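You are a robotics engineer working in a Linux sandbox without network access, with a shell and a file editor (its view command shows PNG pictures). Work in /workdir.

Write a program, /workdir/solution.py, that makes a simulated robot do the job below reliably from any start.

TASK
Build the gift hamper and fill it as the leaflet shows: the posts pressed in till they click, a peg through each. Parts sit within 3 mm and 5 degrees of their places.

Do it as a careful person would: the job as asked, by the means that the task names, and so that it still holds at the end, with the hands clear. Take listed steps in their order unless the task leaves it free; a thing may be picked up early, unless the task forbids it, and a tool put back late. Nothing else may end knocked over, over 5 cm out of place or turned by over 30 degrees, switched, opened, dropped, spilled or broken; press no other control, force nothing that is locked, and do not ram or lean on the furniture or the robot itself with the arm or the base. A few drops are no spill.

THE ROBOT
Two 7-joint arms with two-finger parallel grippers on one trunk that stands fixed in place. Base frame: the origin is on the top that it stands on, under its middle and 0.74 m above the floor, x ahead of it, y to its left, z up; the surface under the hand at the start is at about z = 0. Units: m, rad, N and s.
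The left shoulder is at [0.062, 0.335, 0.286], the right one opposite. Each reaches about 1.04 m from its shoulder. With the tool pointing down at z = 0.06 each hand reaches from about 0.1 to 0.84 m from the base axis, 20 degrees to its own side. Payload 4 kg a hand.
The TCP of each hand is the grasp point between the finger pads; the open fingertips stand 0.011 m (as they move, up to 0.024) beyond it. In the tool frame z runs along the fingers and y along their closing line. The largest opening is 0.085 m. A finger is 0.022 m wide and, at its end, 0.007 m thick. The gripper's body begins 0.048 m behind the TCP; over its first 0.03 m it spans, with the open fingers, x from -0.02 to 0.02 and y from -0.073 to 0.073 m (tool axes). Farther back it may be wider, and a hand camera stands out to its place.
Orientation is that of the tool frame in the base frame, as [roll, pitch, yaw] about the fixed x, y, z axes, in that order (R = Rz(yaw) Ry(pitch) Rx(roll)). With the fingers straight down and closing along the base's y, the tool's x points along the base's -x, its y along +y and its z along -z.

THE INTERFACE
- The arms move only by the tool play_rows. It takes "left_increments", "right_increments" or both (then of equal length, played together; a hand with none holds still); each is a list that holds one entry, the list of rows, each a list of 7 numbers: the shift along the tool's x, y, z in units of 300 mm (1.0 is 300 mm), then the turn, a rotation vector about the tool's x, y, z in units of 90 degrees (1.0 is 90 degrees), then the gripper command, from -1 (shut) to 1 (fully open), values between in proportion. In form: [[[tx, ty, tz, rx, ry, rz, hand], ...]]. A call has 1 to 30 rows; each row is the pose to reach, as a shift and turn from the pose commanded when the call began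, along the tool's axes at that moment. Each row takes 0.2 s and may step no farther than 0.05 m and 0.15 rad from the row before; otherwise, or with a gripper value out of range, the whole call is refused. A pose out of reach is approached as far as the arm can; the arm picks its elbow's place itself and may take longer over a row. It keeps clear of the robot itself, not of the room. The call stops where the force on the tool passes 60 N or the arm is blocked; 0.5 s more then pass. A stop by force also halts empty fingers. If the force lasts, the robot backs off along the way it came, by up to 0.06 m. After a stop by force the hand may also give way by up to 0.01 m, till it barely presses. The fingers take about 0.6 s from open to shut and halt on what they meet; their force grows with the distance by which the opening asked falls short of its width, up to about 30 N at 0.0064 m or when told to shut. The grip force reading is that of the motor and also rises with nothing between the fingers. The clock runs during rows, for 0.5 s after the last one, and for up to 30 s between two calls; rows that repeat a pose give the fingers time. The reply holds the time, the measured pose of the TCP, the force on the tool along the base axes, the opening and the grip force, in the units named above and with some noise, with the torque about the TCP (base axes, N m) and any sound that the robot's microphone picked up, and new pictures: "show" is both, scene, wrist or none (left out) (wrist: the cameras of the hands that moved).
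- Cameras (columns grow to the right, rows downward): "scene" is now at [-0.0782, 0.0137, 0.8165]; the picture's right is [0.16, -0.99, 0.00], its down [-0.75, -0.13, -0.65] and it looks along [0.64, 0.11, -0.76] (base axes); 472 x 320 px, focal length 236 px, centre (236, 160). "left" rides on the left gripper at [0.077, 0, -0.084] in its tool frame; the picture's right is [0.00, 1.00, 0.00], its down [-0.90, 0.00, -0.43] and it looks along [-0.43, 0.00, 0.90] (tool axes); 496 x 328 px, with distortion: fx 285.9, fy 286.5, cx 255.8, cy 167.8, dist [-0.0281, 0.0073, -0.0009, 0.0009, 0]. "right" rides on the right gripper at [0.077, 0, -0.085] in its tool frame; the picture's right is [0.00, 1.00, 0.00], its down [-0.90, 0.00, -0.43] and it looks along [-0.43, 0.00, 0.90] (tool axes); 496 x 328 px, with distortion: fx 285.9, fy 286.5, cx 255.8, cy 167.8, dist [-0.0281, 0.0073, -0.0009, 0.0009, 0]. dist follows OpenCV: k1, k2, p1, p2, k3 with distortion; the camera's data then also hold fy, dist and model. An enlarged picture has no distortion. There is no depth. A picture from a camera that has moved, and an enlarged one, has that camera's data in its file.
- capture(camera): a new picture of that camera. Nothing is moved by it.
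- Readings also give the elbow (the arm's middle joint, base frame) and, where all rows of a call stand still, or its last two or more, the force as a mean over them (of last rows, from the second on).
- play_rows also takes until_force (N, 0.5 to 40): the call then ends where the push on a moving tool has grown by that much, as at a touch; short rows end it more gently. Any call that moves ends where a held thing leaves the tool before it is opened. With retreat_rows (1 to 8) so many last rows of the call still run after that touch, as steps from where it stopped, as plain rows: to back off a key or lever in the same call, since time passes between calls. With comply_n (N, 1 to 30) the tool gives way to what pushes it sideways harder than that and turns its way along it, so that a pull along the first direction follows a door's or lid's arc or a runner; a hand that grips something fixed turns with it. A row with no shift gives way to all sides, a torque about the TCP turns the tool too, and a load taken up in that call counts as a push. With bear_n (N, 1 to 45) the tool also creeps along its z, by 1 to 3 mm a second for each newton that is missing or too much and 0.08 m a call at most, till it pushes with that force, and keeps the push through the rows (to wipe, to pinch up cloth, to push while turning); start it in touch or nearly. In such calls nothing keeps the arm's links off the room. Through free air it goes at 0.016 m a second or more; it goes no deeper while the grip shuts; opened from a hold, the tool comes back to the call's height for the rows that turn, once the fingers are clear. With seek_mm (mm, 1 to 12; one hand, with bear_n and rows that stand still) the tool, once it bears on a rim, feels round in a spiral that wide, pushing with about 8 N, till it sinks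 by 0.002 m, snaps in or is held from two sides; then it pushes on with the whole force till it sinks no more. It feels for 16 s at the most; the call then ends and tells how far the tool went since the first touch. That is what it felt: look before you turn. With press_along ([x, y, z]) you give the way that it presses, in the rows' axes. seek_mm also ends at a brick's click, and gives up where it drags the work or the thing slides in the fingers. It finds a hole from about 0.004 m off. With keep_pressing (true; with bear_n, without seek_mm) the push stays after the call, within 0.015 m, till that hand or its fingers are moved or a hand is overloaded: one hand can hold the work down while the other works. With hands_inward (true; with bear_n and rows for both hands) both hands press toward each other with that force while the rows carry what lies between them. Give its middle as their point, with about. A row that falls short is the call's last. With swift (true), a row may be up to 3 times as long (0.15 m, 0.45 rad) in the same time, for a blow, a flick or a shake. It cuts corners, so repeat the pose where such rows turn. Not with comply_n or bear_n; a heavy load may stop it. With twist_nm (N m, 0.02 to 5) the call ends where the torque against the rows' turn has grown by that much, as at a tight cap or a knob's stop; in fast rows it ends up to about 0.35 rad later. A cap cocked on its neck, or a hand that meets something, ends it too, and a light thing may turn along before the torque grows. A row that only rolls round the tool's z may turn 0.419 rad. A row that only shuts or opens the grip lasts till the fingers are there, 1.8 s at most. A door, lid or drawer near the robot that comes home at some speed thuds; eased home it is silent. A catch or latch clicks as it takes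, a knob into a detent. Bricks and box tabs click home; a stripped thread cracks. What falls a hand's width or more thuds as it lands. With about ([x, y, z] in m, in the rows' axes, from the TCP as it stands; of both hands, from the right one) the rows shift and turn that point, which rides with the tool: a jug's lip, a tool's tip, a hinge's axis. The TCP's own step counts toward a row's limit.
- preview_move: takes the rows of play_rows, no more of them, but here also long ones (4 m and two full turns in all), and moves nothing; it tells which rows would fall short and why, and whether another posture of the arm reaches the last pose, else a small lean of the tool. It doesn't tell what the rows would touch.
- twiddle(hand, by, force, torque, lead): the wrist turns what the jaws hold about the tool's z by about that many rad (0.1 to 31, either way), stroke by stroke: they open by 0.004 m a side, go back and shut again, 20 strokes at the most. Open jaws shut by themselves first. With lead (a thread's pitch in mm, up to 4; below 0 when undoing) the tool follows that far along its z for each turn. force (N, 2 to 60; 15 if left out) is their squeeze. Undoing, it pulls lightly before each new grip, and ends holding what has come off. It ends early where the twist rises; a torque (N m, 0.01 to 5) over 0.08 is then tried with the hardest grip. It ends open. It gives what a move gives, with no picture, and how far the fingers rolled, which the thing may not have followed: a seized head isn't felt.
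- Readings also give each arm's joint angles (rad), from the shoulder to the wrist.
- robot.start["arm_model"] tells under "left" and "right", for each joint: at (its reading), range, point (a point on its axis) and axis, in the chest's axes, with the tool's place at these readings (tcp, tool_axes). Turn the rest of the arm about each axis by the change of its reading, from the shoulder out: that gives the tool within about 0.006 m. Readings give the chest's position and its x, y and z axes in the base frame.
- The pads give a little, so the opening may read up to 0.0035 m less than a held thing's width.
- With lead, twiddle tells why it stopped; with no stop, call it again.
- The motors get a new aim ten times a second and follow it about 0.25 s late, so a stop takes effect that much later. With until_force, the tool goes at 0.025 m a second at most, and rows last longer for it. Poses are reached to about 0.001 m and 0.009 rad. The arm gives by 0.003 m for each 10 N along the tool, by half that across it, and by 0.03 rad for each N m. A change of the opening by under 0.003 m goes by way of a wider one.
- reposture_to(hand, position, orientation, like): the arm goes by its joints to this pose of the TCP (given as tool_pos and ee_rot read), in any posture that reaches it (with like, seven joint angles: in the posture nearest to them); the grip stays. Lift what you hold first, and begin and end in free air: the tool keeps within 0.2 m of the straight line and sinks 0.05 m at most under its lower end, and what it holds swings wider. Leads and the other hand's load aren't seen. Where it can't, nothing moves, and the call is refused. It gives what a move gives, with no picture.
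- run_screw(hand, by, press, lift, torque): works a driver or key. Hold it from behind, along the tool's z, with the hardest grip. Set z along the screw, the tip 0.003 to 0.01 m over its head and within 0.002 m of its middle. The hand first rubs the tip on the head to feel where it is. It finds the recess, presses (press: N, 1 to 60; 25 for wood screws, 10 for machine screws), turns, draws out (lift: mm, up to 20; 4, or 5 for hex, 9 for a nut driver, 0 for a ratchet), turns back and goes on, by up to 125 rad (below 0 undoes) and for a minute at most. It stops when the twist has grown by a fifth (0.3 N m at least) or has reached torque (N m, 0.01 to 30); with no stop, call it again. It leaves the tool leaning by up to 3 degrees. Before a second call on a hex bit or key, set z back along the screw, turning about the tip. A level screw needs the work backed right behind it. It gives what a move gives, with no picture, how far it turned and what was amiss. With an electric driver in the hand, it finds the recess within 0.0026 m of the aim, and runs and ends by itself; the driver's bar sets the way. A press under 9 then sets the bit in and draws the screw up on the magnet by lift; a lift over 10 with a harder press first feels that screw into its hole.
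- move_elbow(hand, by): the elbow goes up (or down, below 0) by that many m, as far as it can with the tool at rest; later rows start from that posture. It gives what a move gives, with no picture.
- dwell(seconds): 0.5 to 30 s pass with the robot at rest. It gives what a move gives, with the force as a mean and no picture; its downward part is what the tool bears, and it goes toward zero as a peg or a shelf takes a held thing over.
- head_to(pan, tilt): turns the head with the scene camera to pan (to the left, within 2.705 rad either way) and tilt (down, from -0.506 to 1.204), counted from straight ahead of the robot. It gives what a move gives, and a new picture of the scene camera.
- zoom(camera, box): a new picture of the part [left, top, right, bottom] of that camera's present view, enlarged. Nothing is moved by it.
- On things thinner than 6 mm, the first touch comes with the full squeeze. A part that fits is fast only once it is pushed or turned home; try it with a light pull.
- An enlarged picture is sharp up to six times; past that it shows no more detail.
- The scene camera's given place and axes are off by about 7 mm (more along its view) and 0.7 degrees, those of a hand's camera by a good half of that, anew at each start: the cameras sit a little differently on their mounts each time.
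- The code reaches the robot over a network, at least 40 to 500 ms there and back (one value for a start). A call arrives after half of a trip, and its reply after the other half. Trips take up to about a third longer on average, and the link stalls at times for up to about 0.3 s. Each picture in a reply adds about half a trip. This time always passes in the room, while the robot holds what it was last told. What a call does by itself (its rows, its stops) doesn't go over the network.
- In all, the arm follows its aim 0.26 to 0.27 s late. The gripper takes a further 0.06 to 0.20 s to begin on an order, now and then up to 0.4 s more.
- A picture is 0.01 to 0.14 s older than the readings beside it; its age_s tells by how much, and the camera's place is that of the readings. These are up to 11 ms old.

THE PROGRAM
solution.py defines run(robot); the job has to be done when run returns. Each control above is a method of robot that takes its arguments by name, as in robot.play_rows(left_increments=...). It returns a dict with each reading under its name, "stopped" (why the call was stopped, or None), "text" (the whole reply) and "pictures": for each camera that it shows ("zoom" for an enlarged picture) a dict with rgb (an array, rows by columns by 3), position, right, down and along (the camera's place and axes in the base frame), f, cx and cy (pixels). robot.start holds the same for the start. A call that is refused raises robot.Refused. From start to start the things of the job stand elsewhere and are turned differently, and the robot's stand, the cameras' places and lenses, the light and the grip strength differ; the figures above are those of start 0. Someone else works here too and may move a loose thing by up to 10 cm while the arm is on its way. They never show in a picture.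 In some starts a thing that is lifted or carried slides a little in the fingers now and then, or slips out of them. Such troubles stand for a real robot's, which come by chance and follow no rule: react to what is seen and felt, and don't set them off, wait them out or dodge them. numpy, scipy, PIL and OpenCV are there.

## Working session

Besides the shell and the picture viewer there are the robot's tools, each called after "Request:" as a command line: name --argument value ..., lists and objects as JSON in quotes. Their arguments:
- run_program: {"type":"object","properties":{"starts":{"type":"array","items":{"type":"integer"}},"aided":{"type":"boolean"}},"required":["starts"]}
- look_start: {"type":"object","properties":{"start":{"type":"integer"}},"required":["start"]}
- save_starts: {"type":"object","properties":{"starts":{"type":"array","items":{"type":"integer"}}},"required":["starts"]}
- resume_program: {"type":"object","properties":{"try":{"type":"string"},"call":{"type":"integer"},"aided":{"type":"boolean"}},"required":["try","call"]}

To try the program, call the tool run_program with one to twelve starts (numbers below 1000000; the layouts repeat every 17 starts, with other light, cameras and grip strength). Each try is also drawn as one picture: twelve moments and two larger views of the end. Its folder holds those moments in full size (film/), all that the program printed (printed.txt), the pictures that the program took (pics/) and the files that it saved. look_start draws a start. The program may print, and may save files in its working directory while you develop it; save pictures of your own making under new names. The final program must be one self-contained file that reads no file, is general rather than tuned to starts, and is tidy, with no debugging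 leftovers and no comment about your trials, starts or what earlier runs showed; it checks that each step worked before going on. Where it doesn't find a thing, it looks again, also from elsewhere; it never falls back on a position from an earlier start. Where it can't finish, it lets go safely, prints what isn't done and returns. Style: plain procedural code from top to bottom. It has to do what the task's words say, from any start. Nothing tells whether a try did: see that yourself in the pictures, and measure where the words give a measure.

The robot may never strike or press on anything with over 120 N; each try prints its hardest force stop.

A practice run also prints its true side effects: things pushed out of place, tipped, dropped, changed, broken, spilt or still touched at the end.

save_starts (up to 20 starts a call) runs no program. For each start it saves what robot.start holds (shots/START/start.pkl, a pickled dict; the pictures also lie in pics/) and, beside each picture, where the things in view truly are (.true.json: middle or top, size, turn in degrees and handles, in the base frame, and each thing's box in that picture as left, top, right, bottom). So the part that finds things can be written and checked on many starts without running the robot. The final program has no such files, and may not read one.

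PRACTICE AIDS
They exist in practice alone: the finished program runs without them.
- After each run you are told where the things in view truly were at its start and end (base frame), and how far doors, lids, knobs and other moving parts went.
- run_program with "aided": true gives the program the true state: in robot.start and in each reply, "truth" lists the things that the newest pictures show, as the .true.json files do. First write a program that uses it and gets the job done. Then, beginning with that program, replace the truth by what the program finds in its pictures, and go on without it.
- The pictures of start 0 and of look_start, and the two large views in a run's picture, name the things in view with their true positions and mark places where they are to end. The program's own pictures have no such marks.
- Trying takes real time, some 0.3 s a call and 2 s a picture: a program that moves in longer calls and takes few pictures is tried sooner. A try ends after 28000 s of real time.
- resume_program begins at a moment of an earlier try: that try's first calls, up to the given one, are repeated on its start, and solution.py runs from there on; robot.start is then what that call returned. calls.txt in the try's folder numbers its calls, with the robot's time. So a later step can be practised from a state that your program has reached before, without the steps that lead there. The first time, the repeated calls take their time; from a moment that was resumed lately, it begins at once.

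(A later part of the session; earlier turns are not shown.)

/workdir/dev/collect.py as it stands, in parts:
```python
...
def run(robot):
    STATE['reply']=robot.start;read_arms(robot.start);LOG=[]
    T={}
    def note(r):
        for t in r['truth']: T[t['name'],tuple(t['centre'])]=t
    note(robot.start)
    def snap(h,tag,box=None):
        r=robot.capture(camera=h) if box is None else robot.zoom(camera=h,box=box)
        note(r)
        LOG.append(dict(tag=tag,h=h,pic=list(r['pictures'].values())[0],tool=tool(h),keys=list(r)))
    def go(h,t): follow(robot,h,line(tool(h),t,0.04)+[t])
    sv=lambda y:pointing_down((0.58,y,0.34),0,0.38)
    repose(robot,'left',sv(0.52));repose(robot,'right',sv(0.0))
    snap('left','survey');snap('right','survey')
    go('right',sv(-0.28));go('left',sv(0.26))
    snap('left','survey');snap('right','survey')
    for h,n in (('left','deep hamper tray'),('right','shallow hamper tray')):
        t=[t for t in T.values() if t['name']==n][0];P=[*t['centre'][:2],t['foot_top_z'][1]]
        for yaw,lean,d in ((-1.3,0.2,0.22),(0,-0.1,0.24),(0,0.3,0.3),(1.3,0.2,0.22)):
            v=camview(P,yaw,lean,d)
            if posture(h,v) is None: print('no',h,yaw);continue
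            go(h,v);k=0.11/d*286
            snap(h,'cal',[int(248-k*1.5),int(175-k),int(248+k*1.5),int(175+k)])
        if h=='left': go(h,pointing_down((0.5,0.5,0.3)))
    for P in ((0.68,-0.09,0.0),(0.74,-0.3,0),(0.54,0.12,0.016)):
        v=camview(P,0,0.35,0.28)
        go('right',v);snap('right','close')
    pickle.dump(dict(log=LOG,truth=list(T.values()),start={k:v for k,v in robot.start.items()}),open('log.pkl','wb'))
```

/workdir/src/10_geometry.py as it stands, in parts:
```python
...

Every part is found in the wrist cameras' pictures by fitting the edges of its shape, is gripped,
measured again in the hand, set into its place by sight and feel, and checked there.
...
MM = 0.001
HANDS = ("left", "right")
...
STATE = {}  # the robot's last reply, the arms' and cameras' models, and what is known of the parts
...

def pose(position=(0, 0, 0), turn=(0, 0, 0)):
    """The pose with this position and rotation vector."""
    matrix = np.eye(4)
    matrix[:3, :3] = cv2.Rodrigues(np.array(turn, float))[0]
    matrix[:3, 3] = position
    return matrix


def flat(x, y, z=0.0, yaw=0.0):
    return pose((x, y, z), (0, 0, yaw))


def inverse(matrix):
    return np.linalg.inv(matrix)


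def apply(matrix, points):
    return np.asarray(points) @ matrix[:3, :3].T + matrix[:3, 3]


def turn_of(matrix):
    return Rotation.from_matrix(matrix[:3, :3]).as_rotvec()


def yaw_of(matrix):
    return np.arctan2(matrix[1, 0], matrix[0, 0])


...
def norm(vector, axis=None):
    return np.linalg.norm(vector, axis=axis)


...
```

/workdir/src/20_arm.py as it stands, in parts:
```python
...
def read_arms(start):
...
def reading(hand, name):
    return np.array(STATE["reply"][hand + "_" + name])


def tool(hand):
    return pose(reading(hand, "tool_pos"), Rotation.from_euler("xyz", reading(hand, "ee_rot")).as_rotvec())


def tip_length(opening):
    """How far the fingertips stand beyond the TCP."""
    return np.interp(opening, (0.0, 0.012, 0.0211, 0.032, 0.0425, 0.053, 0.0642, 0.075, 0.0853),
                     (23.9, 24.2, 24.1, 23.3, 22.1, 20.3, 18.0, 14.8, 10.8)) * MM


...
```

View /workdir/pics/a.png

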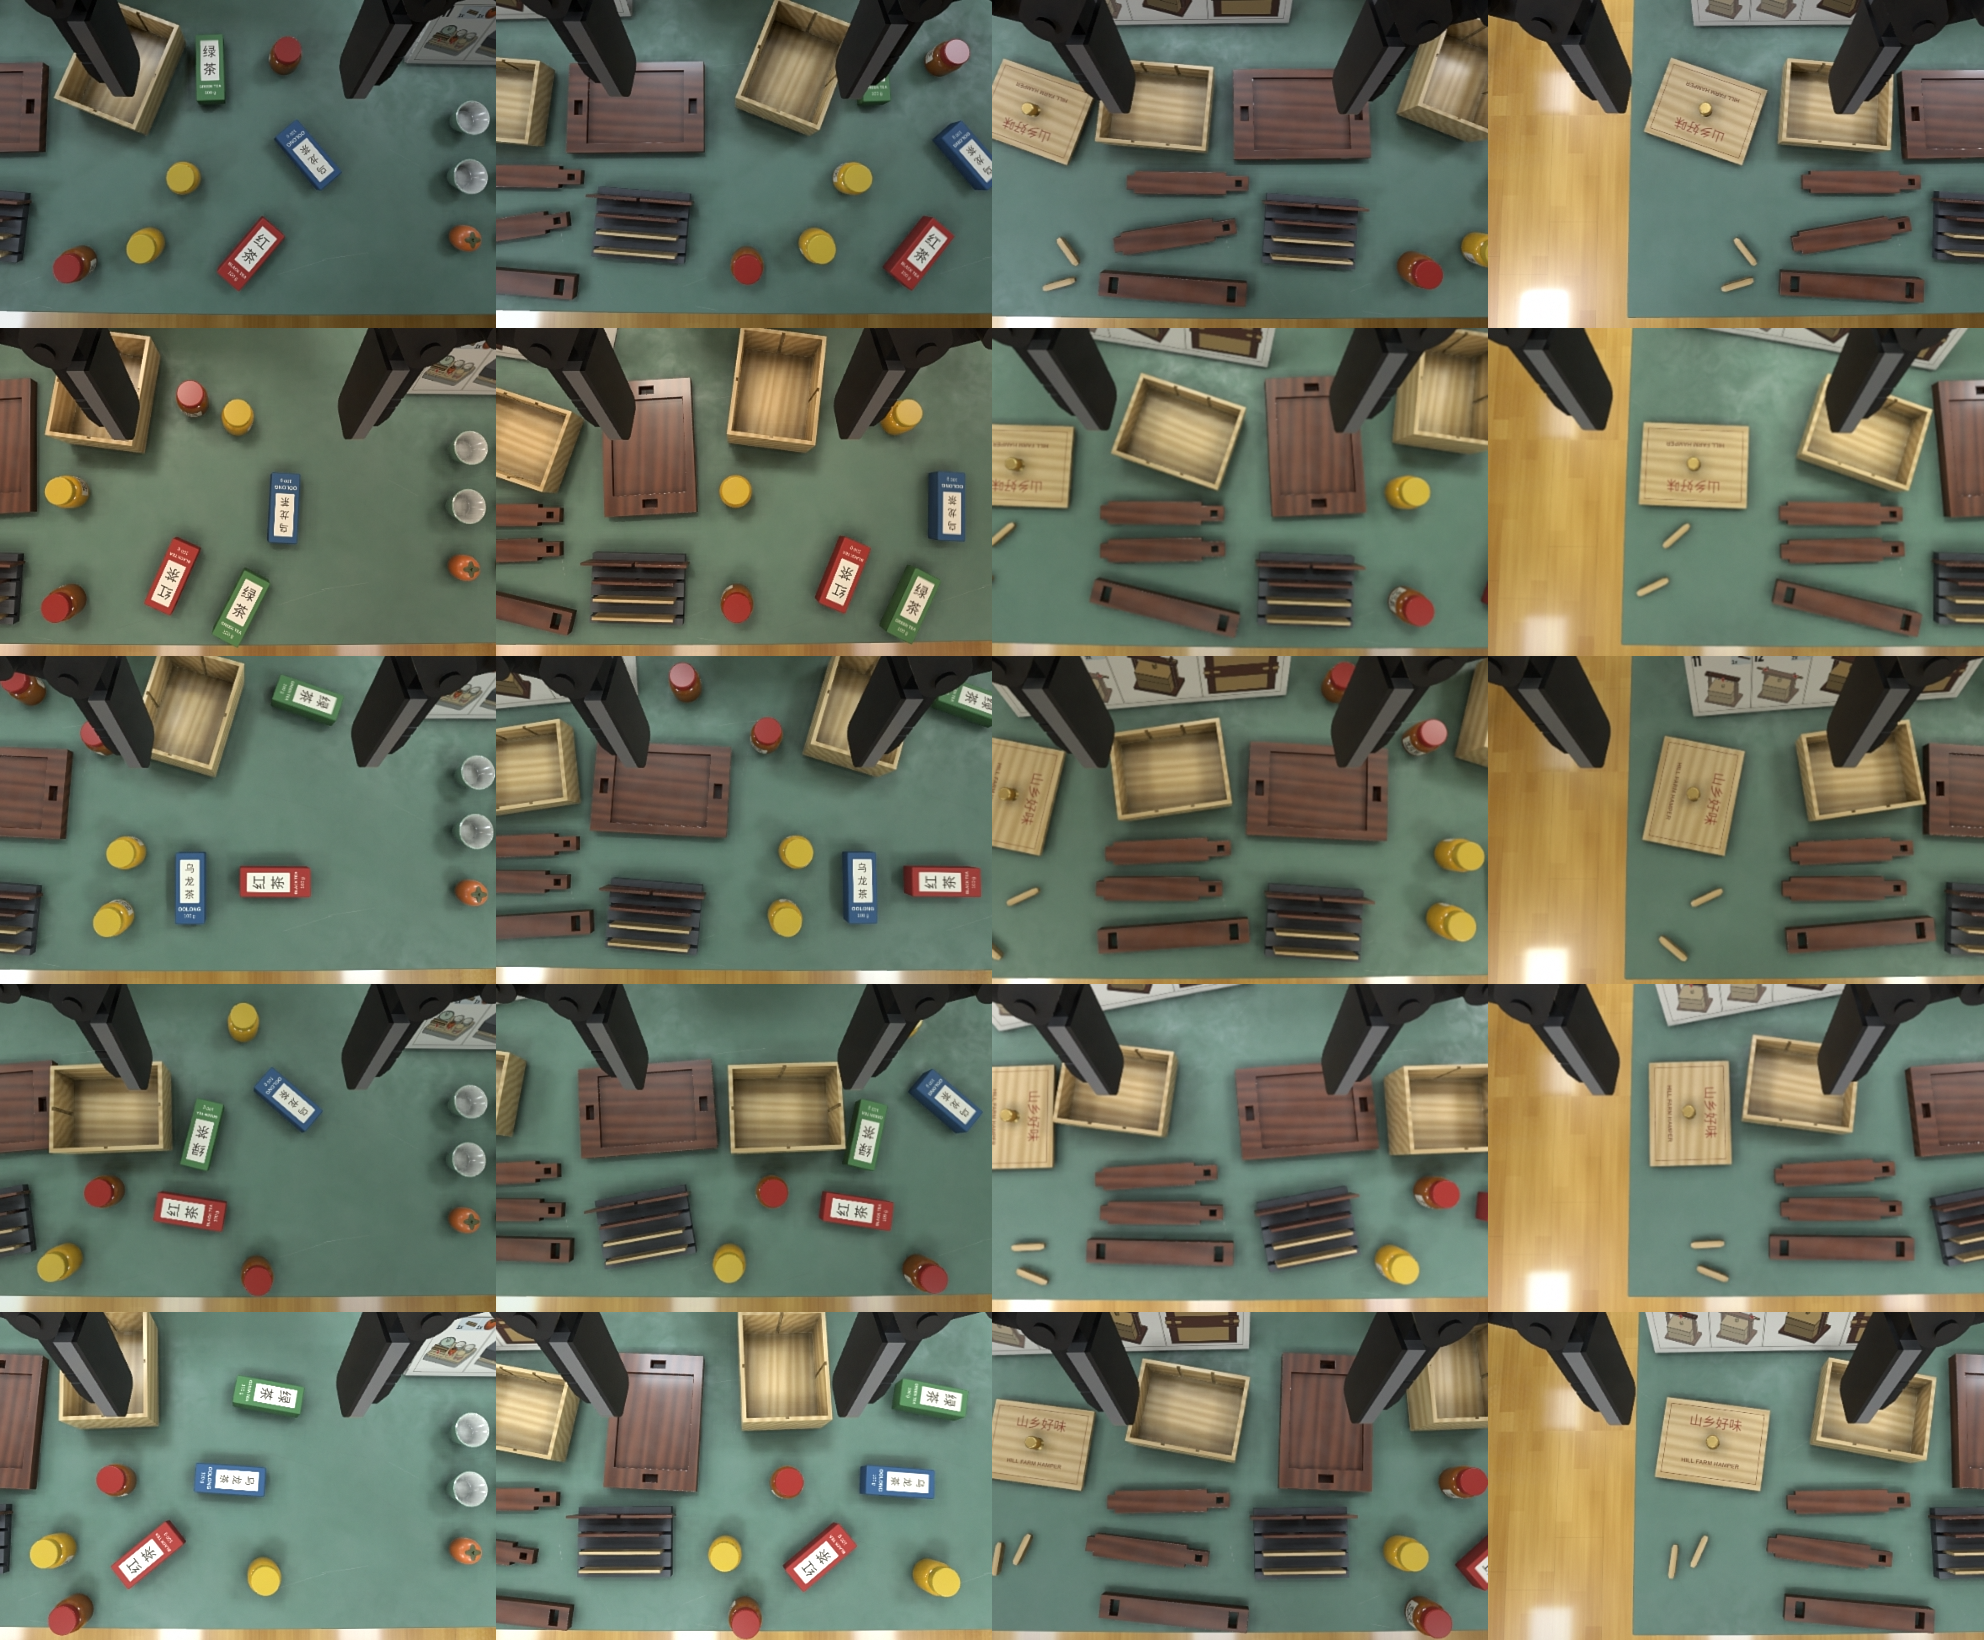

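```bash
cd /workdir; cat > src/30_shapes.py <<'E'
# ---------------------------------------------------------------- the parts' shapes

def block(length, width, bottom, top, x=0.0, y=0.0):
    return [(x - length / 2, y - width / 2, bottom), (x + length / 2, y + width / 2, top)]


def carve(blocks, cuts):
    """The boxes that fill the blocks less the cuts, and their outer edges as (from, to, outward)."""
    blocks, cuts = np.array(blocks, float).reshape(-1, 2, 3), np.array(cuts, float).reshape(-1, 2, 3)
    planes = [np.unique(np.r_[blocks[..., a].ravel(), cuts[..., a].ravel()]) for a in range(3)]
    middles = np.stack(np.meshgrid(*[(p[1:] + p[:-1]) / 2 for p in planes], indexing="ij"), -1)[..., None, :]
    full = [((middles > b[:, 0]) & (middles < b[:, 1])).all(-1).any(-1) for b in (blocks, cuts)]
    full = full[0] & ~full[1]
    edges = []
    for a, b, c in ((0, 1, 2), (1, 2, 0), (2, 0, 1)):
        cells = np.pad(full.transpose(a, b, c), 1)
        for j, k in itertools.product(range(len(planes[b])), range(len(planes[c]))):
            round_edge = cells[:, j:j + 2, k:k + 2].reshape(-1, 4)
            corner = np.where(round_edge.sum(1) == 1, round_edge.argmax(1), -1)
            for which, run_of in itertools.groupby(range(len(corner)), corner.__getitem__):
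                if which >= 0:
                    run_of, edge = list(run_of), np.zeros((3, 3))
                    edge[:2, a] = planes[a][run_of[0] - 1], planes[a][run_of[-1]]
                    edge[:, b] = planes[b][j], planes[b][j], 1 - 2 * (which // 2)
                    edge[:, c] = planes[c][k], planes[c][k], 1 - 2 * (which % 2)
                    edges.append(edge)
    boxes = []
    for cell in np.argwhere(full):
        if full[tuple(cell)]:
            end = cell + 1
            for a in range(3):
                while end[a] < full.shape[a] and full[tuple(map(slice, cell, end + np.eye(3, dtype=int)[a]))].all():
                    end[a] += 1
            full[tuple(map(slice, cell, end))] = False
            boxes.append([[planes[a][i[a]] for a in range(3)] for i in (cell, end)])
    return boxes, edges


def outline(corners, height):
    """The edges of a level polygon round the part's middle."""
    corners = np.c_[corners, np.full(len(corners), height)]
    return [np.array([a, b, np.r_[(a + b)[:2] / norm((a + b)[:2]), 1]])
            for a, b in zip(corners, np.roll(corners, -1, 0))]


def ring(radius, height):
    angles = np.linspace(0, 2 * np.pi, 48, endpoint=False)
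    return outline(radius * np.c_[np.cos(angles), np.sin(angles)], height)


def disc(radius, bottom, top):
    """Boxes that nearly fill a cylinder."""
    return [block(2 * radius * np.cos(a), 2 * radius * np.sin(a), bottom, top) for a in (0.3, 0.62, 0.95, 1.27)]


def shape(colour, blocks=(), cuts=(), fill=(), lines=(), face=None, spacing=2.0):
    """A part as it lies on the table: points along its edges, and boxes that fill it."""
    boxes, edges = carve(blocks, cuts) if blocks else ([], [])
    points, tangents, outward, edge_of = [], [], [], []
    for number, (a, b, out) in enumerate(edges + list(lines)):
        count = max(1, int((norm(b - a) - 1) / spacing))
        for part in (np.arange(count) + 1) / (count + 1):
            points.append(a + part * (b - a))
            tangents.append((b - a) / norm(b - a))
            outward.append(out)
            edge_of.append(number)
    boxes = np.array(list(boxes) + list(fill)) * MM
    return {"colour": colour, "points": np.array(points) * MM, "tangents": np.array(tangents),
            "outward": np.array(outward), "edge": np.array(edge_of), "boxes": boxes,
            "low": boxes[:, 0].min(0), "high": boxes[:, 1].max(0),
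            "face": boxes[:, 1, 2].max() if face is None else face * MM}


def tray(height, grooves):
    return shape("bamboo", [block(160, 124, 4, height), block(147, 111, 0, 4)],
                 [block(148, 112, 8, height)] + [block(a, b, 8, height, x) for a, b, x in grooves], spacing=3)


def tea_bar(colour):
    return shape(colour, [block(104, 43, 0, 24)])


def jar(colour):
    return shape(colour, fill=disc(23.5, 0, 30) + disc(20, 30, 41.7), lines=ring(20.5, 42), face=42)


POST_X = 88  # the mortises, from the plinth's middle
SHAPES = {
    "plinth": shape("rosewood", [block(210, 140, 0, 16)],
                    [block(148, 112, 12, 16)] + [block(12.7, 23, 4, 16, x) for x in (-POST_X, POST_X)], spacing=3),
    "deep tray": tray(59, [(154, 5, 0), (5, 118, 0)]),
    "shallow tray": tray(41, [(5, 118, -25.3), (5, 118, 25.3)]),
    "long divider": shape("rosewood", [block(153, 4, 0, 30)], [block(5, 4, 15, 30)]),
    "short divider": shape("rosewood", [block(117, 4, 0, 30)], [block(5, 4, 0, 15)]),
    "plain divider": shape("bamboo", [block(117, 4, 0, 25)]),
    "rack": shape("charcoal", [block(140, 104, 0, 15)], [block(140, 5, 5, 15, 0, y) for y in (-39, -13, 13, 39)],
                  spacing=4),
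    "dark jar": jar("red"),
    "pale jar": jar("yellow"),
    "red bar": tea_bar("red"),
    "green bar": tea_bar("green"),
    "blue bar": tea_bar("blue"),
    "lid": shape("bamboo", [block(160, 124, 4, 9), block(147, 111, 0, 4)], fill=disc(9, 9, 29), face=9, spacing=3),
    "post": shape("rosewood", [block(186, 22, 0, 12), block(140, 33, 0, 12, -11)], [block(10.5, 10.5, 0, 12, 78)]),
    "rail": shape("rosewood", [block(220, 34, 0, 14)], [block(13.6, 23.4, 0, 14, x) for x in (-POST_X, POST_X)]),
    "peg": shape("bamboo", [block(38, 9, 0, 9), block(50, 5, 2, 7)], spacing=1),
}


E
cat > src/40_vision.py <<'E'
# ---------------------------------------------------------------- pictures

def camera_of(picture):
    axes = np.transpose([picture["right"], picture["down"], picture["along"]])
    return pose(picture["position"], Rotation.from_matrix(axes).as_rotvec())


def read_cameras(start):
    for hand in HANDS:
        picture = start["pictures"][hand]
        STATE[hand]["given mount"] = STATE[hand]["mount"] = inverse(tool(hand)) @ camera_of(picture)
        STATE[hand]["lens"] = picture["f"], np.array([picture["cx"], picture["cy"]]), picture["rgb"].shape[1::-1]


def as_view(hand, picture):
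    """A picture free of distortion, with the tool's pose as it was taken."""
    image, middle = np.asarray(picture["rgb"], np.float32), np.array([picture["cx"], picture["cy"]]) - 0.5
    if "dist" in picture:
        lens, plain = (np.array([[picture["f"], 0, middle[0]], [0, f, middle[1]], [0, 0, 1]])
                       for f in (picture["fy"], picture["f"]))
        image = cv2.undistort(image, lens, np.array(picture["dist"]), None, plain)
    return {"hand": hand, "image": image, "f": picture["f"], "middle": middle,
            "tool": camera_of(picture) @ inverse(STATE[hand]["given mount"]),
            "opening": float(reading(hand, "opening"))}


def eye(view):
    return view["tool"] @ STATE[view["hand"]]["mount"]


def pixels(view, points):
    seen = apply(inverse(eye(view)), points)
    return view["f"] * seen[..., :2] / np.maximum(seen[..., 2:], 1e-3) + view["middle"]


def in_picture(view, places, border=3):
    return ((places > border) & (places < np.array(view["image"].shape[1::-1]) - 1 - border)).all(-1)


def colours_at(image, places):
    places = places.astype(np.float32)
    return cv2.remap(image, places[..., 0], places[..., 1], cv2.INTER_LINEAR, borderMode=cv2.BORDER_REPLICATE)


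def finger_boxes(opening):
    """The fingers and their links, in the tool's frame."""
    tip, gap = tip_length(opening) / MM, opening / 2 / MM
    boxes = []
    for side in (-1, 1):
        for width, inner, outer, near, far in ((22, 0, 7.2, 0, 38), (22, 7, 14, 6.5, 38), (30, -3, 30, 38, 58),
                                               (40, -8, 42, 58, 80)):
            boxes.append(block(width, outer - inner, tip - far, tip - near, 0, side * (gap + (inner + outer) / 2)))
    return np.array(boxes) * MM


def hidden(points, source, place, boxes):
    """Which points lie behind these boxes, which stand at this pose, as seen from the source."""
    back = inverse(place)
    start = apply(back, points)
    way = apply(back, source) - start
    way = 1 / np.where(np.abs(way) < 1e-9, 1e-9, way)
    ends = (boxes[None] - start[:, None, None]) * way[:, None, None]
    enter, leave = ends.min(2).max(2), ends.max(2).min(2)
    return ((enter < leave) & (leave > 0) & (enter < 1)).any(1)


def covered(view, points, others):
    """Which points the picture does not show: they are outside it, or behind the fingers or other parts."""
    source = eye(view)[:3, 3]
    lost = ~in_picture(view, pixels(view, points), 5)
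    lost |= hidden(points, source, view["tool"], finger_boxes(view["opening"]) + [[-1 * MM], [1 * MM]])
    for kind, place in others:
        lost |= hidden(points, source, place, SHAPES[kind]["boxes"])
    return lost


# ---------------------------------------------------------------- fitting a shape's edges to pictures

def edge_samples(kind, place, view, others):
    """The part's visible edge points in the picture, their normals there, and how they shift across
    the edge (px) when the part or the camera moves along and about its own axes."""
    model = SHAPES[kind]
    lifted = apply(place, model["points"] + 0.3 * MM * model["outward"])
    keep = np.flatnonzero(~covered(view, lifted, [(kind, place)] + others))
    into = inverse(eye(view)) @ place
    points = model["points"][keep]
    seen, ways = apply(into, points), model["tangents"][keep] @ into[:3, :3].T
    flat_seen = seen[:, :2] / seen[:, 2:]
    along = ways[:, :2] - flat_seen * ways[:, 2:]
    long_enough = norm(along, 1) > 0.25
    normals = np.c_[-along[:, 1], along[:, 0]] / np.maximum(norm(along, 1), 1e-6)[:, None]
    pull = np.c_[normals, -(normals * flat_seen).sum(1)] * view["f"] / seen[:, 2:]
    own = pull @ into[:3, :3]
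    samples = {"index": keep, "at": view["f"] * flat_seen + view["middle"], "normal": normals,
               "part": np.c_[own, np.cross(points, own)], "camera": -np.c_[pull, np.cross(seen, pull)],
               "scale": view["f"] / seen[:, 2]}
    return {key: value[long_enough] for key, value in samples.items()}


def edge_profiles(view, samples, reach):
    """The picture's slope across each edge point, in half pixels from -reach to reach."""
    across = np.arange(-2 * reach - 4, 2 * reach + 5) / 2
    places = samples["at"][:, None] + across[None, :, None] * samples["normal"][:, None]
    along = samples["normal"][:, None, ::-1] * (1, -1)
    strip = sum(colours_at(view["image"], places + step * along) for step in (-2, -1, 0, 1, 2)) / 5
    slope = (strip[:, 6:-2] - strip[:, 2:-6] + 0.5 * (strip[:, 7:-1] - strip[:, 1:-7])
             + strip[:, 5:-3] - strip[:, 3:-5]) / 4.5
    grey = slope.mean(2, keepdims=True)
    steep = np.sqrt((grey[..., 0] ** 2) + 2 * ((slope - grey) ** 2).sum(2))
    return steep, strip[:, 4:-4].mean(2)


def edge_strength(steep, brightness):
    return steep ** 2 / (steep ** 2 + (1.5 + 0.025 * brightness) ** 2)


def nearest_edges(view, samples, reach):
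    """The offset (px) of the best edge near each point, and its strength from 0 to 1."""
    steep, brightness = edge_profiles(view, samples, reach + 1)
    offsets = (np.arange(1, steep.shape[1] - 1) - (steep.shape[1] - 1) / 2) / 2
    before, here, after = steep[:, :-2], steep[:, 1:-1], steep[:, 2:]
    merit = ((here > before) & (here >= after)) * here * np.exp(-2 * (offsets / reach) ** 2)
    best = np.arange(len(steep)), merit.argmax(1)
    bend = np.minimum(before[best] + after[best] - 2 * here[best], -1e-6)
    offset = offsets[best[1]] + np.clip(0.25 * (before[best] - after[best]) / bend, -0.25, 0.25)
    return offset, edge_strength(here[best], brightness[:, 1:-1][best]) * (merit[best] > 0)


def search(kind, place, view, spread, others):
    """The pose within about this spread (along and about the part's axes) that lays most edges on edges."""
    samples = edge_samples(kind, place, view, others)
    if len(samples["at"]) < 8:
        return place
    samples = {key: value[::len(value) // 300 + 1] for key, value in samples.items()}
    shift = samples["part"] * spread
    reach = int(np.clip(2.5 * np.percentile(norm(shift, 1), 90), 4, 70))
    strength = edge_strength(*edge_profiles(view, samples, reach))
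    strength = strength - 0.8 * cv2.blur(strength, (21, 1))
    chance = np.random.default_rng(0)
    trials, rows = chance.normal(size=(2500, 6)), np.arange(len(shift))
    for width in (0.3, 0.15, 0.07, 0.03):
        blur = max(1.0, 2 * 0.7 * width * np.median(norm(shift, 1)))
        smooth = cv2.GaussianBlur(cv2.dilate(strength, np.ones((1, 2 * int(blur / 2) + 1))), (0, 1), blur)
        columns = np.clip(np.rint(2 * (trials @ shift.T + reach)).astype(int), 0, 4 * reach)
        merit = smooth[rows, columns].mean(1) - 0.002 * (trials ** 2).sum(1)
        best = trials[np.argsort(-merit)[:25]]
        trials = np.r_[best, np.repeat(best, 40, 0) + width * chance.normal(size=(1000, 6))]
    return place @ pose(*np.split(best[0] * spread, 2))


def edge_weights(offset, strength, width):
    return strength ** 2 / (1 + (offset / width) ** 2) ** 2


def refine(kind, place, views, spread, others, anchor):
    """Least squares on the nearest edges, held to the anchor pose by the spread.
    Returns the pose and the share of the visible edges that the pictures bear out."""
    support = 0.0
    for reach, width in ((3, 2.0), (3, 1.2), (2, 0.9), (2, 0.9)):
        off = inverse(place) @ anchor
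        matrix, right = np.eye(6), np.r_[off[:3, 3], turn_of(off)] / spread
        found = []
        for view in views:
            samples = edge_samples(kind, place, view, others)
            if len(samples["at"]):
                offset, strength = nearest_edges(view, samples, reach)
                shift, weight = samples["part"] * spread, 0.5 * edge_weights(offset, strength, width)
                matrix += shift.T @ (shift * weight[:, None])
                right += shift.T @ (offset * weight)
                found += list(strength * (np.abs(offset) < np.maximum(1.0, 0.4 * MM * samples["scale"])))
        place = place @ pose(*np.split(np.linalg.solve(matrix, right) * spread, 2))
        support = np.sum(found) / (len(found) + 5)
    return place, support


def fit(kind, place, views, spread, others=()):
    spread, others = np.array(spread, float) + 1e-7, list(others)
    return refine(kind, search(kind, place, views[-1], spread, others), views, spread, others, place)


def level(shift, turn):
    """The spread of a part that lies flat."""
    return shift, shift, 0, 0, 0, turn


def fit_mount(kind, place, views, others):
    """Finds where the camera truly sits on the hand, from several views of one part that lies flat."""
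    arm = STATE[views[0]["hand"]]
    spread = np.r_[0.02, 0.02, 1e-7, 1e-7, 1e-7, 0.1, [0.006] * 3, [0.012] * 3]
    loose = np.array([0.006, 0.006, 0.004, 0.006, 0.006, 0.03])
    edges = []
    for view in views:
        apparent, support = fit(kind, place, [view], loose, others)
        samples = edge_samples(kind, apparent, view, others)
        if support > 0.35:
            offset, strength = nearest_edges(view, samples, 2)
            edges.append((view, SHAPES[kind]["points"][samples["index"]], samples["normal"],
                          samples["at"] + offset[:, None] * samples["normal"], edge_weights(offset, strength, 0.9)))
    for step in range(12):
        off = inverse(arm["mount"]) @ arm["given mount"]
        matrix, right, misses = np.eye(12), np.r_[np.zeros(6), off[:3, 3], turn_of(off)] / spread, []
        for view, points, normals, found, weight in edges:
            into = inverse(eye(view)) @ place
            seen = apply(into, points)
            miss = ((found - pixels(view, apply(place, points))) * normals).sum(1)
            pull = np.c_[normals, -(normals * seen[:, :2]).sum(1) / seen[:, 2]] * view["f"] / seen[:, 2:]
            own = pull @ into[:3, :3]
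            shift = np.c_[own, np.cross(points, own), -pull, -np.cross(seen, pull)] * spread
            misses.append(np.sqrt(np.average(miss ** 2, weights=weight)))
            weight = weight / (1 + (miss / 0.7) ** 2) if step > 3 else weight
            matrix += shift.T @ (shift * weight[:, None])
            right += shift.T @ (miss * weight)
        change = np.linalg.solve(matrix, right) * spread
        place = place @ pose(change[:3], change[3:6])
        arm["mount"] = arm["mount"] @ pose(change[6:9], change[9:])
    return place, misses


E
cat > dev/off.py <<'E'
import pickle,glob,sys,time
for f in sorted(glob.glob('/workdir/src/*.py')): exec(compile(open(f).read(),f,'exec'))
np.set_printoptions(suppress=True,linewidth=200)
NAMES={'hamper plinth':'plinth','deep hamper tray':'deep tray','shallow hamper tray':'shallow tray','long notched divider':'long divider','short notched divider':'short divider','plain divider':'plain divider','small dark honey jar':'dark jar','small pale honey jar':'pale jar','red tea bar':'red bar','green tea bar':'green bar','blue tea bar':'blue bar','hamper lid':'lid','bamboo peg':'peg','hamper handle rail':'rail'}
def truepose(t):
    k=NAMES.get(t['name'],t['name'])
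    return k,flat(t['centre'][0],t['centre'][1],t['foot_top_z'][0],np.radians(t['yaw']+(90 if 'bar' in k else 0)))
def load(s,run='010'):
    D=pickle.load(open(f'/workdir/runs/{run}_start{s}/log.pkl','rb'))
    STATE['reply']=D['start'];read_arms(D['start']);read_cameras(D['start'])
    for l in D['log']: l['view']=as_view(l['h'],l['pic'])
    return D['log'],[truepose(t) for t in D['truth']]
def overlay(view,parts,k=2,others=()):
    im=cv2.resize(np.clip(view['image'],0,255).astype(np.uint8)[...,::-1],None,fx=k,fy=k,interpolation=cv2.INTER_CUBIC)
    for i,(kind,p) in enumerate(parts):
        s=edge_samples(kind,p,view,list(others)+[q for j,q in enumerate(parts) if j!=i])
        for u in s['at']: cv2.circle(im,tuple(np.rint(((u+0.5)*k-0.5)*16).astype(int).tolist()),8,(255,0,255),-1,cv2.LINE_AA,4)
    return im
def calib(L,T,verbose=False):
    for h,k in (('left','deep tray'),('right','shallow tray')):
        vs=[l['view'] for l in L if l['tag']=='cal' and l['h']==h]
        p0=[p for n,p in T if n==k][0]
        p,m=fit_mount(k,p0,vs,[])
        d=inverse(STATE[h]['given mount'])@STATE[h]['mount']
        if verbose: print(h,'miss',np.round(m,2),'mount',(d[:3,3]*1000).round(1),(turn_of(d)*1000).round(1),'err',((p-p0)[:2,3]*1000).round(1),round(np.degrees(yaw_of(inverse(p0)@p)),2))
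E
cat > dev/t1.py <<'E'
exec(open('dev/off.py').read())
for s in (0,1,2,4,7,8,9,11,13,14):
    L,T=load(s);t=time.time();print(s);calib(L,T,True)
    p0=[p for n,p in T if n=='plinth'][0]
    for i in (1,2,14):
        p,su=fit('plinth',p0,[L[i]['view']],level(.003,.02));print('    plinth',L[i]['h'],((p-p0)[:2,3]*1000).round(1),round(np.degrees(yaw_of(inverse(p0)@p)),2),round(su,2),end='')
    print(' t',round(time.time()-t,1))
E
python3 dev/t1.py
```

```text
0
left miss [0.22 0.25 0.17 0.16] mount [3.8 3.1 4. ] [-3.6  4.1 -4.5] err [-0.   0.1] 0.69
right miss [0.22 0.29 0.21 0.24] mount [-4.7 -2.6  6.1] [-6.8  3.4 -1.5] err [-0.5  0.7] -0.07
    plinth right [-0.2  1.1] 0.21 0.94    plinth left [ 0.4 -0. ] 0.72 0.92    plinth right [-0.9  0.4] 0.3 0.95 t 0.5
1
left miss [0.27 0.27 0.28 0.26] mount [-1.1 -5.5  0.5] [-4.6  3.1 -9.9] err [ 0.2 -0. ] 0.1
right miss [0.3  0.45 0.25 0.33] mount [ 1.2  2.8 -1. ] [ 2.7 -7.2 13. ] err [0.5 0.7] -0.53
    plinth right [2.6 2.1] -0.96 0.91    plinth left [-1.  -1.8] 0.04 0.86    plinth right [0.1 0.7] -0.84 0.94 t 0.5
2
left miss [0.24 0.33 0.2  0.24] mount [ 0.5 -0.8 -4.2] [ 8.3 -5.7 -1.6] err [0.7 0.4] 1.09
right miss [0.27 0.32 0.25 0.27] mount [ 0.4 -0.5  9.3] [ 1.7  8.2 -3.5] err [-0.6  0.4] 0.8
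    plinth right [-2.6  0.6] 0.31 0.94    plinth left [ 2.5 -0.7] 0.48 0.88    plinth right [-0.8  1.2] 0.29 0.96 t 0.5
4
left miss [0.25 0.3  0.25 0.27] mount [-0.4  0.7 -0.1] [ 0.8 -0.4  8.6] err [-0.4 -0.7] -0.0
right miss [0.22 0.31 0.2  0.23] mount [-4.5 -0.3  8. ] [ 2.2  2.2 -0.9] err [ 1.2 -0.2] -1.06
    plinth right [2.2 0.2] -0.6 0.77    plinth left [-1.6 -0.9] -0.28 0.78    plinth right [ 1.  -0.2] -0.63 0.94 t 0.5
7
left miss [0.2  0.21 0.21 0.2 ] mount [1.5 1.3 8.8] [-3.2 -3.6  9.3] err [ 0.  -0.5] -0.6
right miss [0.24 0.33 0.2  0.29] mount [-2.7  3.7  2.9] [ 0.1 -2.7  8.1] err [-0.2 -0.1] -0.86
    plinth right [0.6 0. ] -0.74 0.91    plinth left [-0.9  1.4] -0.76 0.9    plinth right [-0.2  0.1] -0.73 0.94 t 0.5
8
left miss [0.26 0.36 0.24 0.29] mount [-1.9  2.  -0.9] [  6.7   8.7 -11.3] err [-0.4  0.6] 0.85
right miss [0.25 0.35 0.22 0.25] mount [-0.1  4.  -5. ] [-0.3 11.6 -9. ] err [-1.7 -1.3] 0.56
    plinth right [-1.6 -2.1] 0.35 0.93    plinth left [ 1.2 -1.4] 0.76 0.84    plinth right [-1.3 -1.5] 0.45 0.95 t 0.5
9
left miss [0.22 0.26 0.24 0.25] mount [ 4.3  1.3 -1.2] [4.9 9.8 2.2] err [-0.2 -0.2] 0.04
right miss [0.22 0.28 0.19 0.23] mount [-2.6  2.7 10.1] [ 0.  -6.6 -4.3] err [-0.2  1.3] 0.7
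    plinth right [-0.6  0.5] 0.47 0.91    plinth left [-0.6 -0.8] 0.12 0.93    plinth right [0.2 0.7] 0.49 0.94 t 0.5
11
left miss [0.21 0.26 0.16 0.17] mount [-1.   0.3  2.8] [ 2.6 -2.  -4.9] err [ 0.3 -0.5] 0.51
right miss [0.23 0.24 0.22 0.23] mount [0.1 2.1 2.1] [ 2.1  1.4 10.3] err [ 0.2 -0.8] -0.28
    plinth right [ 0.3 -0.7] -0.39 0.92    plinth left [ 1.8 -1.5] 0.42 0.91    plinth right [-0.4 -0.9] -0.33 0.94 t 0.5
13
left miss [0.24 0.39 0.24 0.22] mount [ 3.5 -2.6 -6.1] [-1.7 -4.  18.1] err [-0.5  0.8] -0.85
right miss [0.18 0.25 0.17 0.2 ] mount [-3.7  0.5 -0.5] [ 0.8 -4.1  7.9] err [ 1.  -0.3] 0.24
    plinth right [0.9 0.6] 0.17 0.92    plinth left [-2.9  1.8] -0.41 0.92    plinth right [ 0.4 -0.1] 0.2 0.94 t 0.5
14
left miss [0.25 0.31 0.25 0.24] mount [-3.  -1.4  3. ] [ -2.1   3.6 -14. ] err [-0.7 -0.3] 0.86
right miss [0.25 0.28 0.23 0.25] mount [3.7 1.7 4.1] [-5.6  5.   8.2] err [-0.1  1.1] 0.25
    plinth right [0.1 0.3] 0.33 0.88    plinth left [ 0.7 -2.9] 1.12 0.87    plinth right [-0.4  0.5] 0.34 0.95 t 0.5
```

```bash
cd /workdir; python3 - <<'E'
s=open('src/40_vision.py').read()
i=s.index('def fit_mount')
s=s[:i]+'''def fit_mounts(parts, views):
    """Finds where the cameras truly sit on the hands, from many views of parts that lie flat.
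    Returns the parts' poses and what each sighting still misses by (px)."""
    places = [place for _, place in parts]
    sightings = []
    for view, (number, (kind, place)) in itertools.product(views, enumerate(parts)):
        others = parts[:number] + parts[number + 1:]
        if len(edge_samples(kind, place, view, others)["at"]) > 0.25 * len(SHAPES[kind]["points"]):
            apparent, support = fit(kind, place, [view], (0.004, 0.004, 0.003, 0.006, 0.006, 0.02), others)
            samples = edge_samples(kind, apparent, view, others)
            if support > 0.55:
                offset, strength = nearest_edges(view, samples, 2)
                sightings.append((view, number, SHAPES[kind]["points"][samples["index"]], samples["normal"],
                                  samples["at"] + offset[:, None] * samples["normal"],
                                  edge_weights(offset, strength, 0.9)))
    spread = np.r_[np.tile(np.repeat((0.005, 0.008), 3), 2), np.tile(level(0.02, 0.1), len(parts)) + 1e-7]
    for step in range(12):
        matrix, right, misses = np.eye(len(spread)), np.zeros(len(spread)), []
        for number, hand in enumerate(HANDS):
            off = inverse(STATE[hand]["mount"]) @ STATE[hand]["given mount"]
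            right[6 * number:6 * number + 6] = np.r_[off[:3, 3], turn_of(off)] / spread[:6]
        for view, number, points, normals, found, weight in sightings:
            into = inverse(eye(view)) @ places[number]
            seen = apply(into, points)
            miss = ((found - pixels(view, apply(places[number], points))) * normals).sum(1)
            pull = np.c_[normals, -(normals * seen[:, :2]).sum(1) / seen[:, 2]] * view["f"] / seen[:, 2:]
            own = pull @ into[:3, :3]
            which = np.r_[6 * HANDS.index(view["hand"]) + np.arange(6), 12 + 6 * number + np.arange(6)]
            shift = np.c_[-pull, -np.cross(seen, pull), own, np.cross(points, own)] * spread[which]
            misses.append(np.sqrt(np.average(miss ** 2, weights=weight)))
            if step > 2:
                weight = weight / (1 + (miss / 0.7) ** 2) / (1 + (misses[-1] / 0.8) ** 2)
            matrix[np.ix_(which, which)] += shift.T @ (shift * weight[:, None])
            right[which] += shift.T @ (miss * weight)
        changes = [pose(c[:3], c[3:]) for c in (np.linalg.solve(matrix, right) * spread).reshape(-1, 6)]
        for hand, change in zip(HANDS, changes):
            STATE[hand]["mount"] = STATE[hand]["mount"] @ change
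        places = [place @ change for place, change in zip(places, changes[2:])]
    return places, np.array(misses)


'''
open('src/40_vision.py','w').write(s)
s=open('dev/off.py').read()
i=s.index('def calib')
s=s[:i]+'''def calib(L,T,verbose=False,kinds=('plinth','deep tray','shallow tray','red bar','green bar','blue bar','rail'),use=None):
    P=[(k,p) for k,p in T if k in kinds]
    ps,m=fit_mounts(P,[l['view'] for i,l in enumerate(L) if use is None or i in use])
    if verbose:
        for h in HANDS:
            d=inverse(STATE[h]['given mount'])@STATE[h]['mount']
            print(h,(d[:3,3]*1000).round(1),(turn_of(d)*1000).round(1),end=' ')
        print('miss',len(m),np.median(m).round(2),m.max().round(2))
        print('   ',*[(k[:3],*((p-p0)[:2,3]*1000).round(1).tolist(),round(float(np.degrees(yaw_of(inverse(p0)@p))),1)) for (k,p0),p in zip(P,ps)])
    return [(k,p) for (k,_),p in zip(P,ps)]
'''
open('dev/off.py','w').write(s)
E
cat > dev/t1.py <<'E'
exec(open('dev/off.py').read())
import collections
acc=collections.defaultdict(list)
for s in (0,1,2,4,7,8,9,11,13,14):
    L,T=load(s);P=calib(L,T,True)
    for l in L[4:]:
        for n,(k,p) in enumerate(P):
            sm=edge_samples(k,p,l['view'],P[:n]+P[n+1:])
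            if len(sm['at'])<100: continue
            o,st=nearest_edges(l['view'],sm,3)
            for i,oo,ss,J in zip(sm['index'],o,st,sm['part']):
                if ss>0.5: acc[k,SHAPES[k]['edge'][i]].append((oo,*J[:3]))
pickle.dump(dict(acc),open('acc.pkl','wb'))
for (k,e),v in sorted(acc.items()):
    if k not in ('plinth','deep tray','shallow tray') or len(v)<40: continue
    v=np.array(v);sh=SHAPES[k];m=sh['edge']==e;c=sh['points'][m].mean(0)*1000
    if c[0]<-1 or c[1]<-1: continue
    d=np.linalg.solve(v[:,1:].T@v[:,1:]+np.eye(3)*1e5,v[:,1:].T@v[:,0])
    print(k,c.round(1),np.abs(sh['tangents'][m][0]).argmax(),len(v),(d*1000).round(2),np.std(v[:,0]-v[:,1:]@d).round(2))
E
python3 dev/t1.py
```

```text
left [3.9 3.3 4. ] [-2.8  3.3 -0.1] right [-5.1 -2.8  6.2] [-7.1  5.4 -5.2] miss 32 0.31 0.79
    ('pli', -0.7, 0.3, 0.5) ('dee', -0.1, 0.1, 0.4) ('sha', -0.5, 0.7, 0.2) ('red', -0.2, -0.3, 0.4) ('gre', -0.2, 1.3, 0.4) ('blu', -0.1, 0.3, 0.1) ('rai', -0.1, 0.7, 0.1)
left [ 0.1 -4.4  0.4] [-0.2 -1.8 -8.6] right [ 1.6  1.3 -0.8] [-3.1 -6.5 -0.8] miss 35 0.35 1.03
    ('pli', 0.0, 0.1, -0.1) ('dee', 0.2, 0.0, -0.0) ('sha', 0.2, 0.6, 0.3) ('red', -0.1, -0.2, -0.1) ('gre', -0.2, 0.1, 0.2) ('blu', -0.0, -0.0, 0.5) ('rai', 0.6, 0.9, 0.2)
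left [ 0.5 -1.3 -4. ] [ 6.3 -6.9 12.4] right [-0.3 -0.3  9.4] [ 2.9 10.1  7.7] miss 34 0.4 1.28
    ('pli', -0.8, 0.7, -0.4) ('dee', 0.6, 0.4, 0.3) ('sha', -0.5, 0.3, 0.2) ('red', 0.2, 0.2, -0.4) ('gre', 0.9, 0.0, 0.3) ('blu', 0.9, 1.1, 0.3) ('rai', -0.4, 0.6, -0.3)
left [ 0.4  1.8 -0.2] [ 5.5 -2.6  0.3] right [-4.1 -0.1  8.2] [  2.5   1.7 -10.9] miss 34 0.34 0.71
    ('pli', 0.9, -0.5, -0.0) ('dee', -0.3, -0.7, 0.4) ('sha', 1.1, -0.2, -0.5) ('red', 0.1, 0.1, 0.5) ('gre', 0.3, -0.2, 0.7) ('blu', -0.3, -0.2, -0.1) ('rai', 0.3, -0.1, 0.3)
left [1.1 1.7 8.7] [-1.6 -1.3  1.7] right [-2.4  3.3  3. ] [-1.2 -3.   1.7] miss 34 0.33 0.83
    ('pli', -0.1, -0.2, -0.4) ('dee', 0.0, -0.5, -0.1) ('sha', -0.2, -0.1, -0.5) ('red', 0.3, -0.2, -0.2) ('gre', 0.7, 0.4, -0.8) ('blu', 0.5, -0.4, 0.0) ('rai', -1.0, -0.3, 0.3)
left [-2.3  1.6 -1. ] [ 5.3  9.1 -0.1] right [ 0.2  4.  -4.9] [-0.1  9.7 -3.8] miss 35 0.36 0.76
    ('pli', -1.0, -1.0, 0.1) ('dee', -0.5, 0.6, 0.2) ('sha', -1.6, -1.3, 0.2) ('red', 0.1, -0.1, -0.1) ('gre', 0.3, 0.9, -0.3) ('blu', -0.7, -0.4, -0.3) ('rai', -1.4, -0.9, -0.4)
left [ 4.5  1.8 -1.3] [7.2 9.1 1. ] right [-2.   2.9 10.2] [-0.4 -5.4  2.6] miss 30 0.35 4.56
    ('pli', -0.1, -0.5, 0.1) ('dee', -0.2, -0.2, 0.1) ('sha', -0.5, 0.1, 0.3) ('red', -0.8, -0.3, -0.0) ('gre', -0.5, 0.8, 0.5) ('blu', -0.2, 0.3, 0.2)
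left [-0.6  0.   2.7] [ 1.4 -4.4  4.2] right [0.1 2.1 2.1] [2.4 2.1 6.2] miss 35 0.33 0.79
    ('pli', -0.1, -0.7, -0.2) ('dee', 0.3, -0.4, -0.0) ('sha', 0.2, -0.8, -0.0) ('red', 0.1, -0.5, 0.4) ('gre', 0.4, 0.8, 0.5) ('blu', 0.6, -0.1, -0.4) ('rai', -0.6, -0.9, 0.3)
left [ 3.3 -2.4 -6.3] [-0.4 -1.6  0.7] right [-3.8  1.  -0.5] [ 2.3 -3.2  2.6] miss 36 0.32 0.84
    ('pli', 0.2, -0.1, 0.6) ('dee', -0.4, 0.8, 0.2) ('sha', 0.9, -0.3, 0.5) ('red', -0.3, 0.6, 0.2) ('gre', 0.4, 1.1, 0.4) ('blu', -0.2, 0.3, 0.0) ('rai', 0.9, -0.1, -0.2)
left [-1.8 -1.   3. ] [ 0.  -2.3 -2.4] right [3.9 1.4 4.1] [-6.8  4.7  8.4] miss 36 0.33 7.1
    ('pli', -0.3, 0.3, 0.3) ('dee', -0.7, -0.2, 0.2) ('sha', -0.1, 1.0, 0.2) ('red', -0.1, 0.1, 0.6) ('gre', -0.8, -0.3, 0.2) ('blu', -0.4, 0.5, 0.2) ('rai', -0.1, 0.6, 0.3)
deep tray [75.5  2.5 59. ] 0 41 [ 0.   -0.    0.26] 0.28
deep tray [38.2 56.  59. ] 0 934 [0.   0.19 0.18] 0.28
deep tray [ 0. 59. 59.] 0 42 [-0.    0.2  -0.09] 0.27
deep tray [ 0. 62.  4.] 0 167 [ 0.   -0.49  1.45] 0.41
deep tray [ 0. 62. 59.] 0 2210 [ 0.   -0.18  0.32] 0.27
deep tray [80. -0.  4.] 1 89 [ 0.23 -0.    3.78] 0.11
deep tray [ 2.5 57.5 59. ] 1 41 [ 0.13  0.   -0.03] 0.22
deep tray [74.  29.2 59. ] 1 656 [ 0.14 -0.    0.11] 0.23
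deep tray [77.  0. 59.] 1 41 [ 0.16 -0.   -0.09] 0.22
deep tray [80. -0. 59.] 1 1514 [-0.18 -0.    0.24] 0.19
deep tray [ 2.5 56.  33.5] 2 378 [0.05 0.37 0.  ] 0.44
deep tray [74.   2.5 33.5] 2 448 [ 0.35  0.09 -0.  ] 0.39
plinth [88.  11.5 16. ] 0 78 [-0.   -0.13 -0.12] 0.55
plinth [ 0. 56. 16.] 0 1140 [-0.    0.44 -0.25] 0.4
plinth [ 0. 70.  0.] 0 408 [-0.   -1.63 -1.86] 0.61
plinth [ 0. 70. 16.] 0 1770 [-0.   -0.1  -0.02] 0.32
plinth [105.  -0.   0.] 1 558 [0.13 0.   1.37] 0.54
plinth [74. -0. 16.] 1 924 [0.31 0.   0.02] 0.4
plinth [81.7 -0.  16. ] 1 187 [0.03 0.   0.16] 0.4
plinth [94.4 -0.  16. ] 1 191 [0.08 0.   0.01] 0.47
plinth [105.  -0.  16.] 1 1178 [-0.14  0.   -0.15] 0.42
plinth [105.  70.   8.] 2 93 [-0.45 -0.51  0.  ] 0.43
shallow tray [ 0. 56. 41.] 0 611 [ 0.    0.29 -0.29] 0.37
shallow tray [50.9 56.  41. ] 0 662 [ 0.    0.19 -0.21] 0.37
shallow tray [25.3 59.  41. ] 0 46 [ 0.    0.15 -0.33] 0.36
shallow tray [ 0. 62.  4.] 0 94 [0.   0.11 2.42] 0.09
shallow tray [ 0. 62. 41.] 0 2272 [-0.   -0.18 -0.07] 0.38
shallow tray [80. -0.  4.] 1 258 [-0.28  0.    1.72] 0.13
shallow tray [22.8 57.5 41. ] 1 46 [-0.02  0.   -0.02] 0.36
shallow tray [27.8 57.5 41. ] 1 46 [0.04 0.   0.08] 0.31
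shallow tray [74. -0. 41.] 1 1701 [0.12 0.   0.07] 0.31
shallow tray [80. -0. 41.] 1 1759 [-0.1   0.    0.04] 0.31
shallow tray [22.8 56.  24.5] 2 321 [-0.15  0.23 -0.  ] 0.47
shallow tray [27.8 56.  24.5] 2 327 [0.13 0.37 0.  ] 0.5
shallow tray [80.  62.  22.5] 2 46 [-0.6   0.02 -0.  ] 0.14
```

```bash
cd /workdir; sed -i 's|points.append(a + part \* (b - a))|points.append(a + part * (b - a) - ROUNDING * out)|; s|^def block(length|ROUNDING = 0.15  # the edges are eased, so that they show a little inside the drawing\n\n\ndef block(length|' src/30_shapes.py; sed -i 's|lifted = apply(place, model\["points"\] + 0.3 \* MM|lifted = apply(place, model["points"] + 0.45 * MM|' src/40_vision.py
cat > dev/t2.py <<'E'
exec(open('dev/off.py').read())
t=tip_length(0.0853)/MM
SHAPES['pads']=shape('x',[block(22,7,t-37,t,0,y) for y in (-46.15,46.15)],spacing=1)
fb=finger_boxes
for d in (0,0.5,-0.5):
  ms=[]
  for s in (0,1,2,4,7,8,9,11,13,14):
    L,T=load(s)
    for l in L: l['view']['middle']=l['view']['middle']+d
    P=[(k,p) for k,p in T if k in ('plinth','deep tray','shallow tray')]
    ps,m=fit_mounts(P,[l['view'] for l in L]);ms.append(np.median(m))
    if d==0:
        finger_boxes=lambda o:np.array([block(1,1,-200,-199)])*MM
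        for i in (4,6,8,10):
            v=L[i]['view'] if 0 else L[(0,2,1,3)[(4,6,8,10).index(i)]]['view']
            p,su=fit('pads',v['tool'],[v],(.001,.001,.001,0,0,0))
            print(((inverse(v['tool'])@p)[:3,3]*1000).round(2),round(su,2),end=' | ')
        print();finger_boxes=fb
        if s==2:
            finger_boxes=lambda o:np.array([block(1,1,-200,-199)])*MM
            cv2.imwrite('pics/a.png',overlay(v,[('pads',v['tool'])],4)[800:]);finger_boxes=fb
  print(d,np.round(ms,3),np.mean(ms))
E
python3 dev/t2.py
```

```text
[-0.24 -0.21 -0.04] 0.7 | [-0.23 -0.21 -0.05] 0.72 | [ 0.57 -0.13  0.15] 0.79 | [ 0.58 -0.13  0.12] 0.85 | 
[ 0.02  0.03 -0.25] 0.78 | [ 0.02  0.03 -0.23] 0.75 | [-0.78  0.66 -0.48] 0.71 | [-0.78  0.66 -0.46] 0.73 | 
[-0.71 -0.38  0.  ] 0.71 | [-0.71 -0.36  0.03] 0.71 | [ 0.61  0.4  -0.08] 0.76 | [ 0.6   0.41 -0.03] 0.77 | 
[-0.13  0.06  0.19] 0.71 | [-0.15  0.09  0.17] 0.67 | [-1.32  0.21  0.11] 0.68 | [-1.33  0.22  0.18] 0.73 | 
[-0.04  0.1   0.02] 0.74 | [-0.03  0.11  0.05] 0.79 | [ 0.81 -0.41 -0.08] 0.73 | [ 0.8  -0.41 -0.06] 0.76 | 
[-0.17 -0.11 -0.11] 0.75 | [-0.18 -0.1  -0.07] 0.75 | [ 0.18 -0.71  0.19] 0.66 | [ 0.17 -0.7   0.2 ] 0.68 | 
[-0.3  -0.23 -0.09] 0.74 | [-0.29 -0.22 -0.09] 0.76 | [-0.63  1.35 -0.22] 0.67 | [-0.65  1.36 -0.17] 0.72 | 
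[-0.25 -0.29 -0.02] 0.77 | [-0.24 -0.28 -0.  ] 0.79 | [ 0.14 -0.75  0.03] 0.81 | [ 0.15 -0.75  0.15] 0.84 | 
[-0.08  0.2  -0.23] 0.71 | [-0.09  0.23 -0.23] 0.69 | [-1.03 -0.28 -0.16] 0.74 | [-1.03 -0.27 -0.1 ] 0.76 | 
[-0.07  0.13  0.1 ] 0.76 | [-0.07  0.13  0.1 ] 0.74 | [-0.23  1.18  0.1 ] 0.77 | [-0.23  1.19  0.13] 0.79 | 
0 [0.254 0.28  0.28  0.315 0.255 0.258 0.226 0.263 0.262 0.25 ] 0.26426200963210106
0.5 [0.254 0.316 0.289 0.296 0.271 0.27  0.241 0.279 0.269 0.259] 0.27431966250125794
-0.5 [0.263 0.27  0.229 0.319 0.254 0.281 0.256 0.265 0.268 0.268] 0.2673938176874844
```

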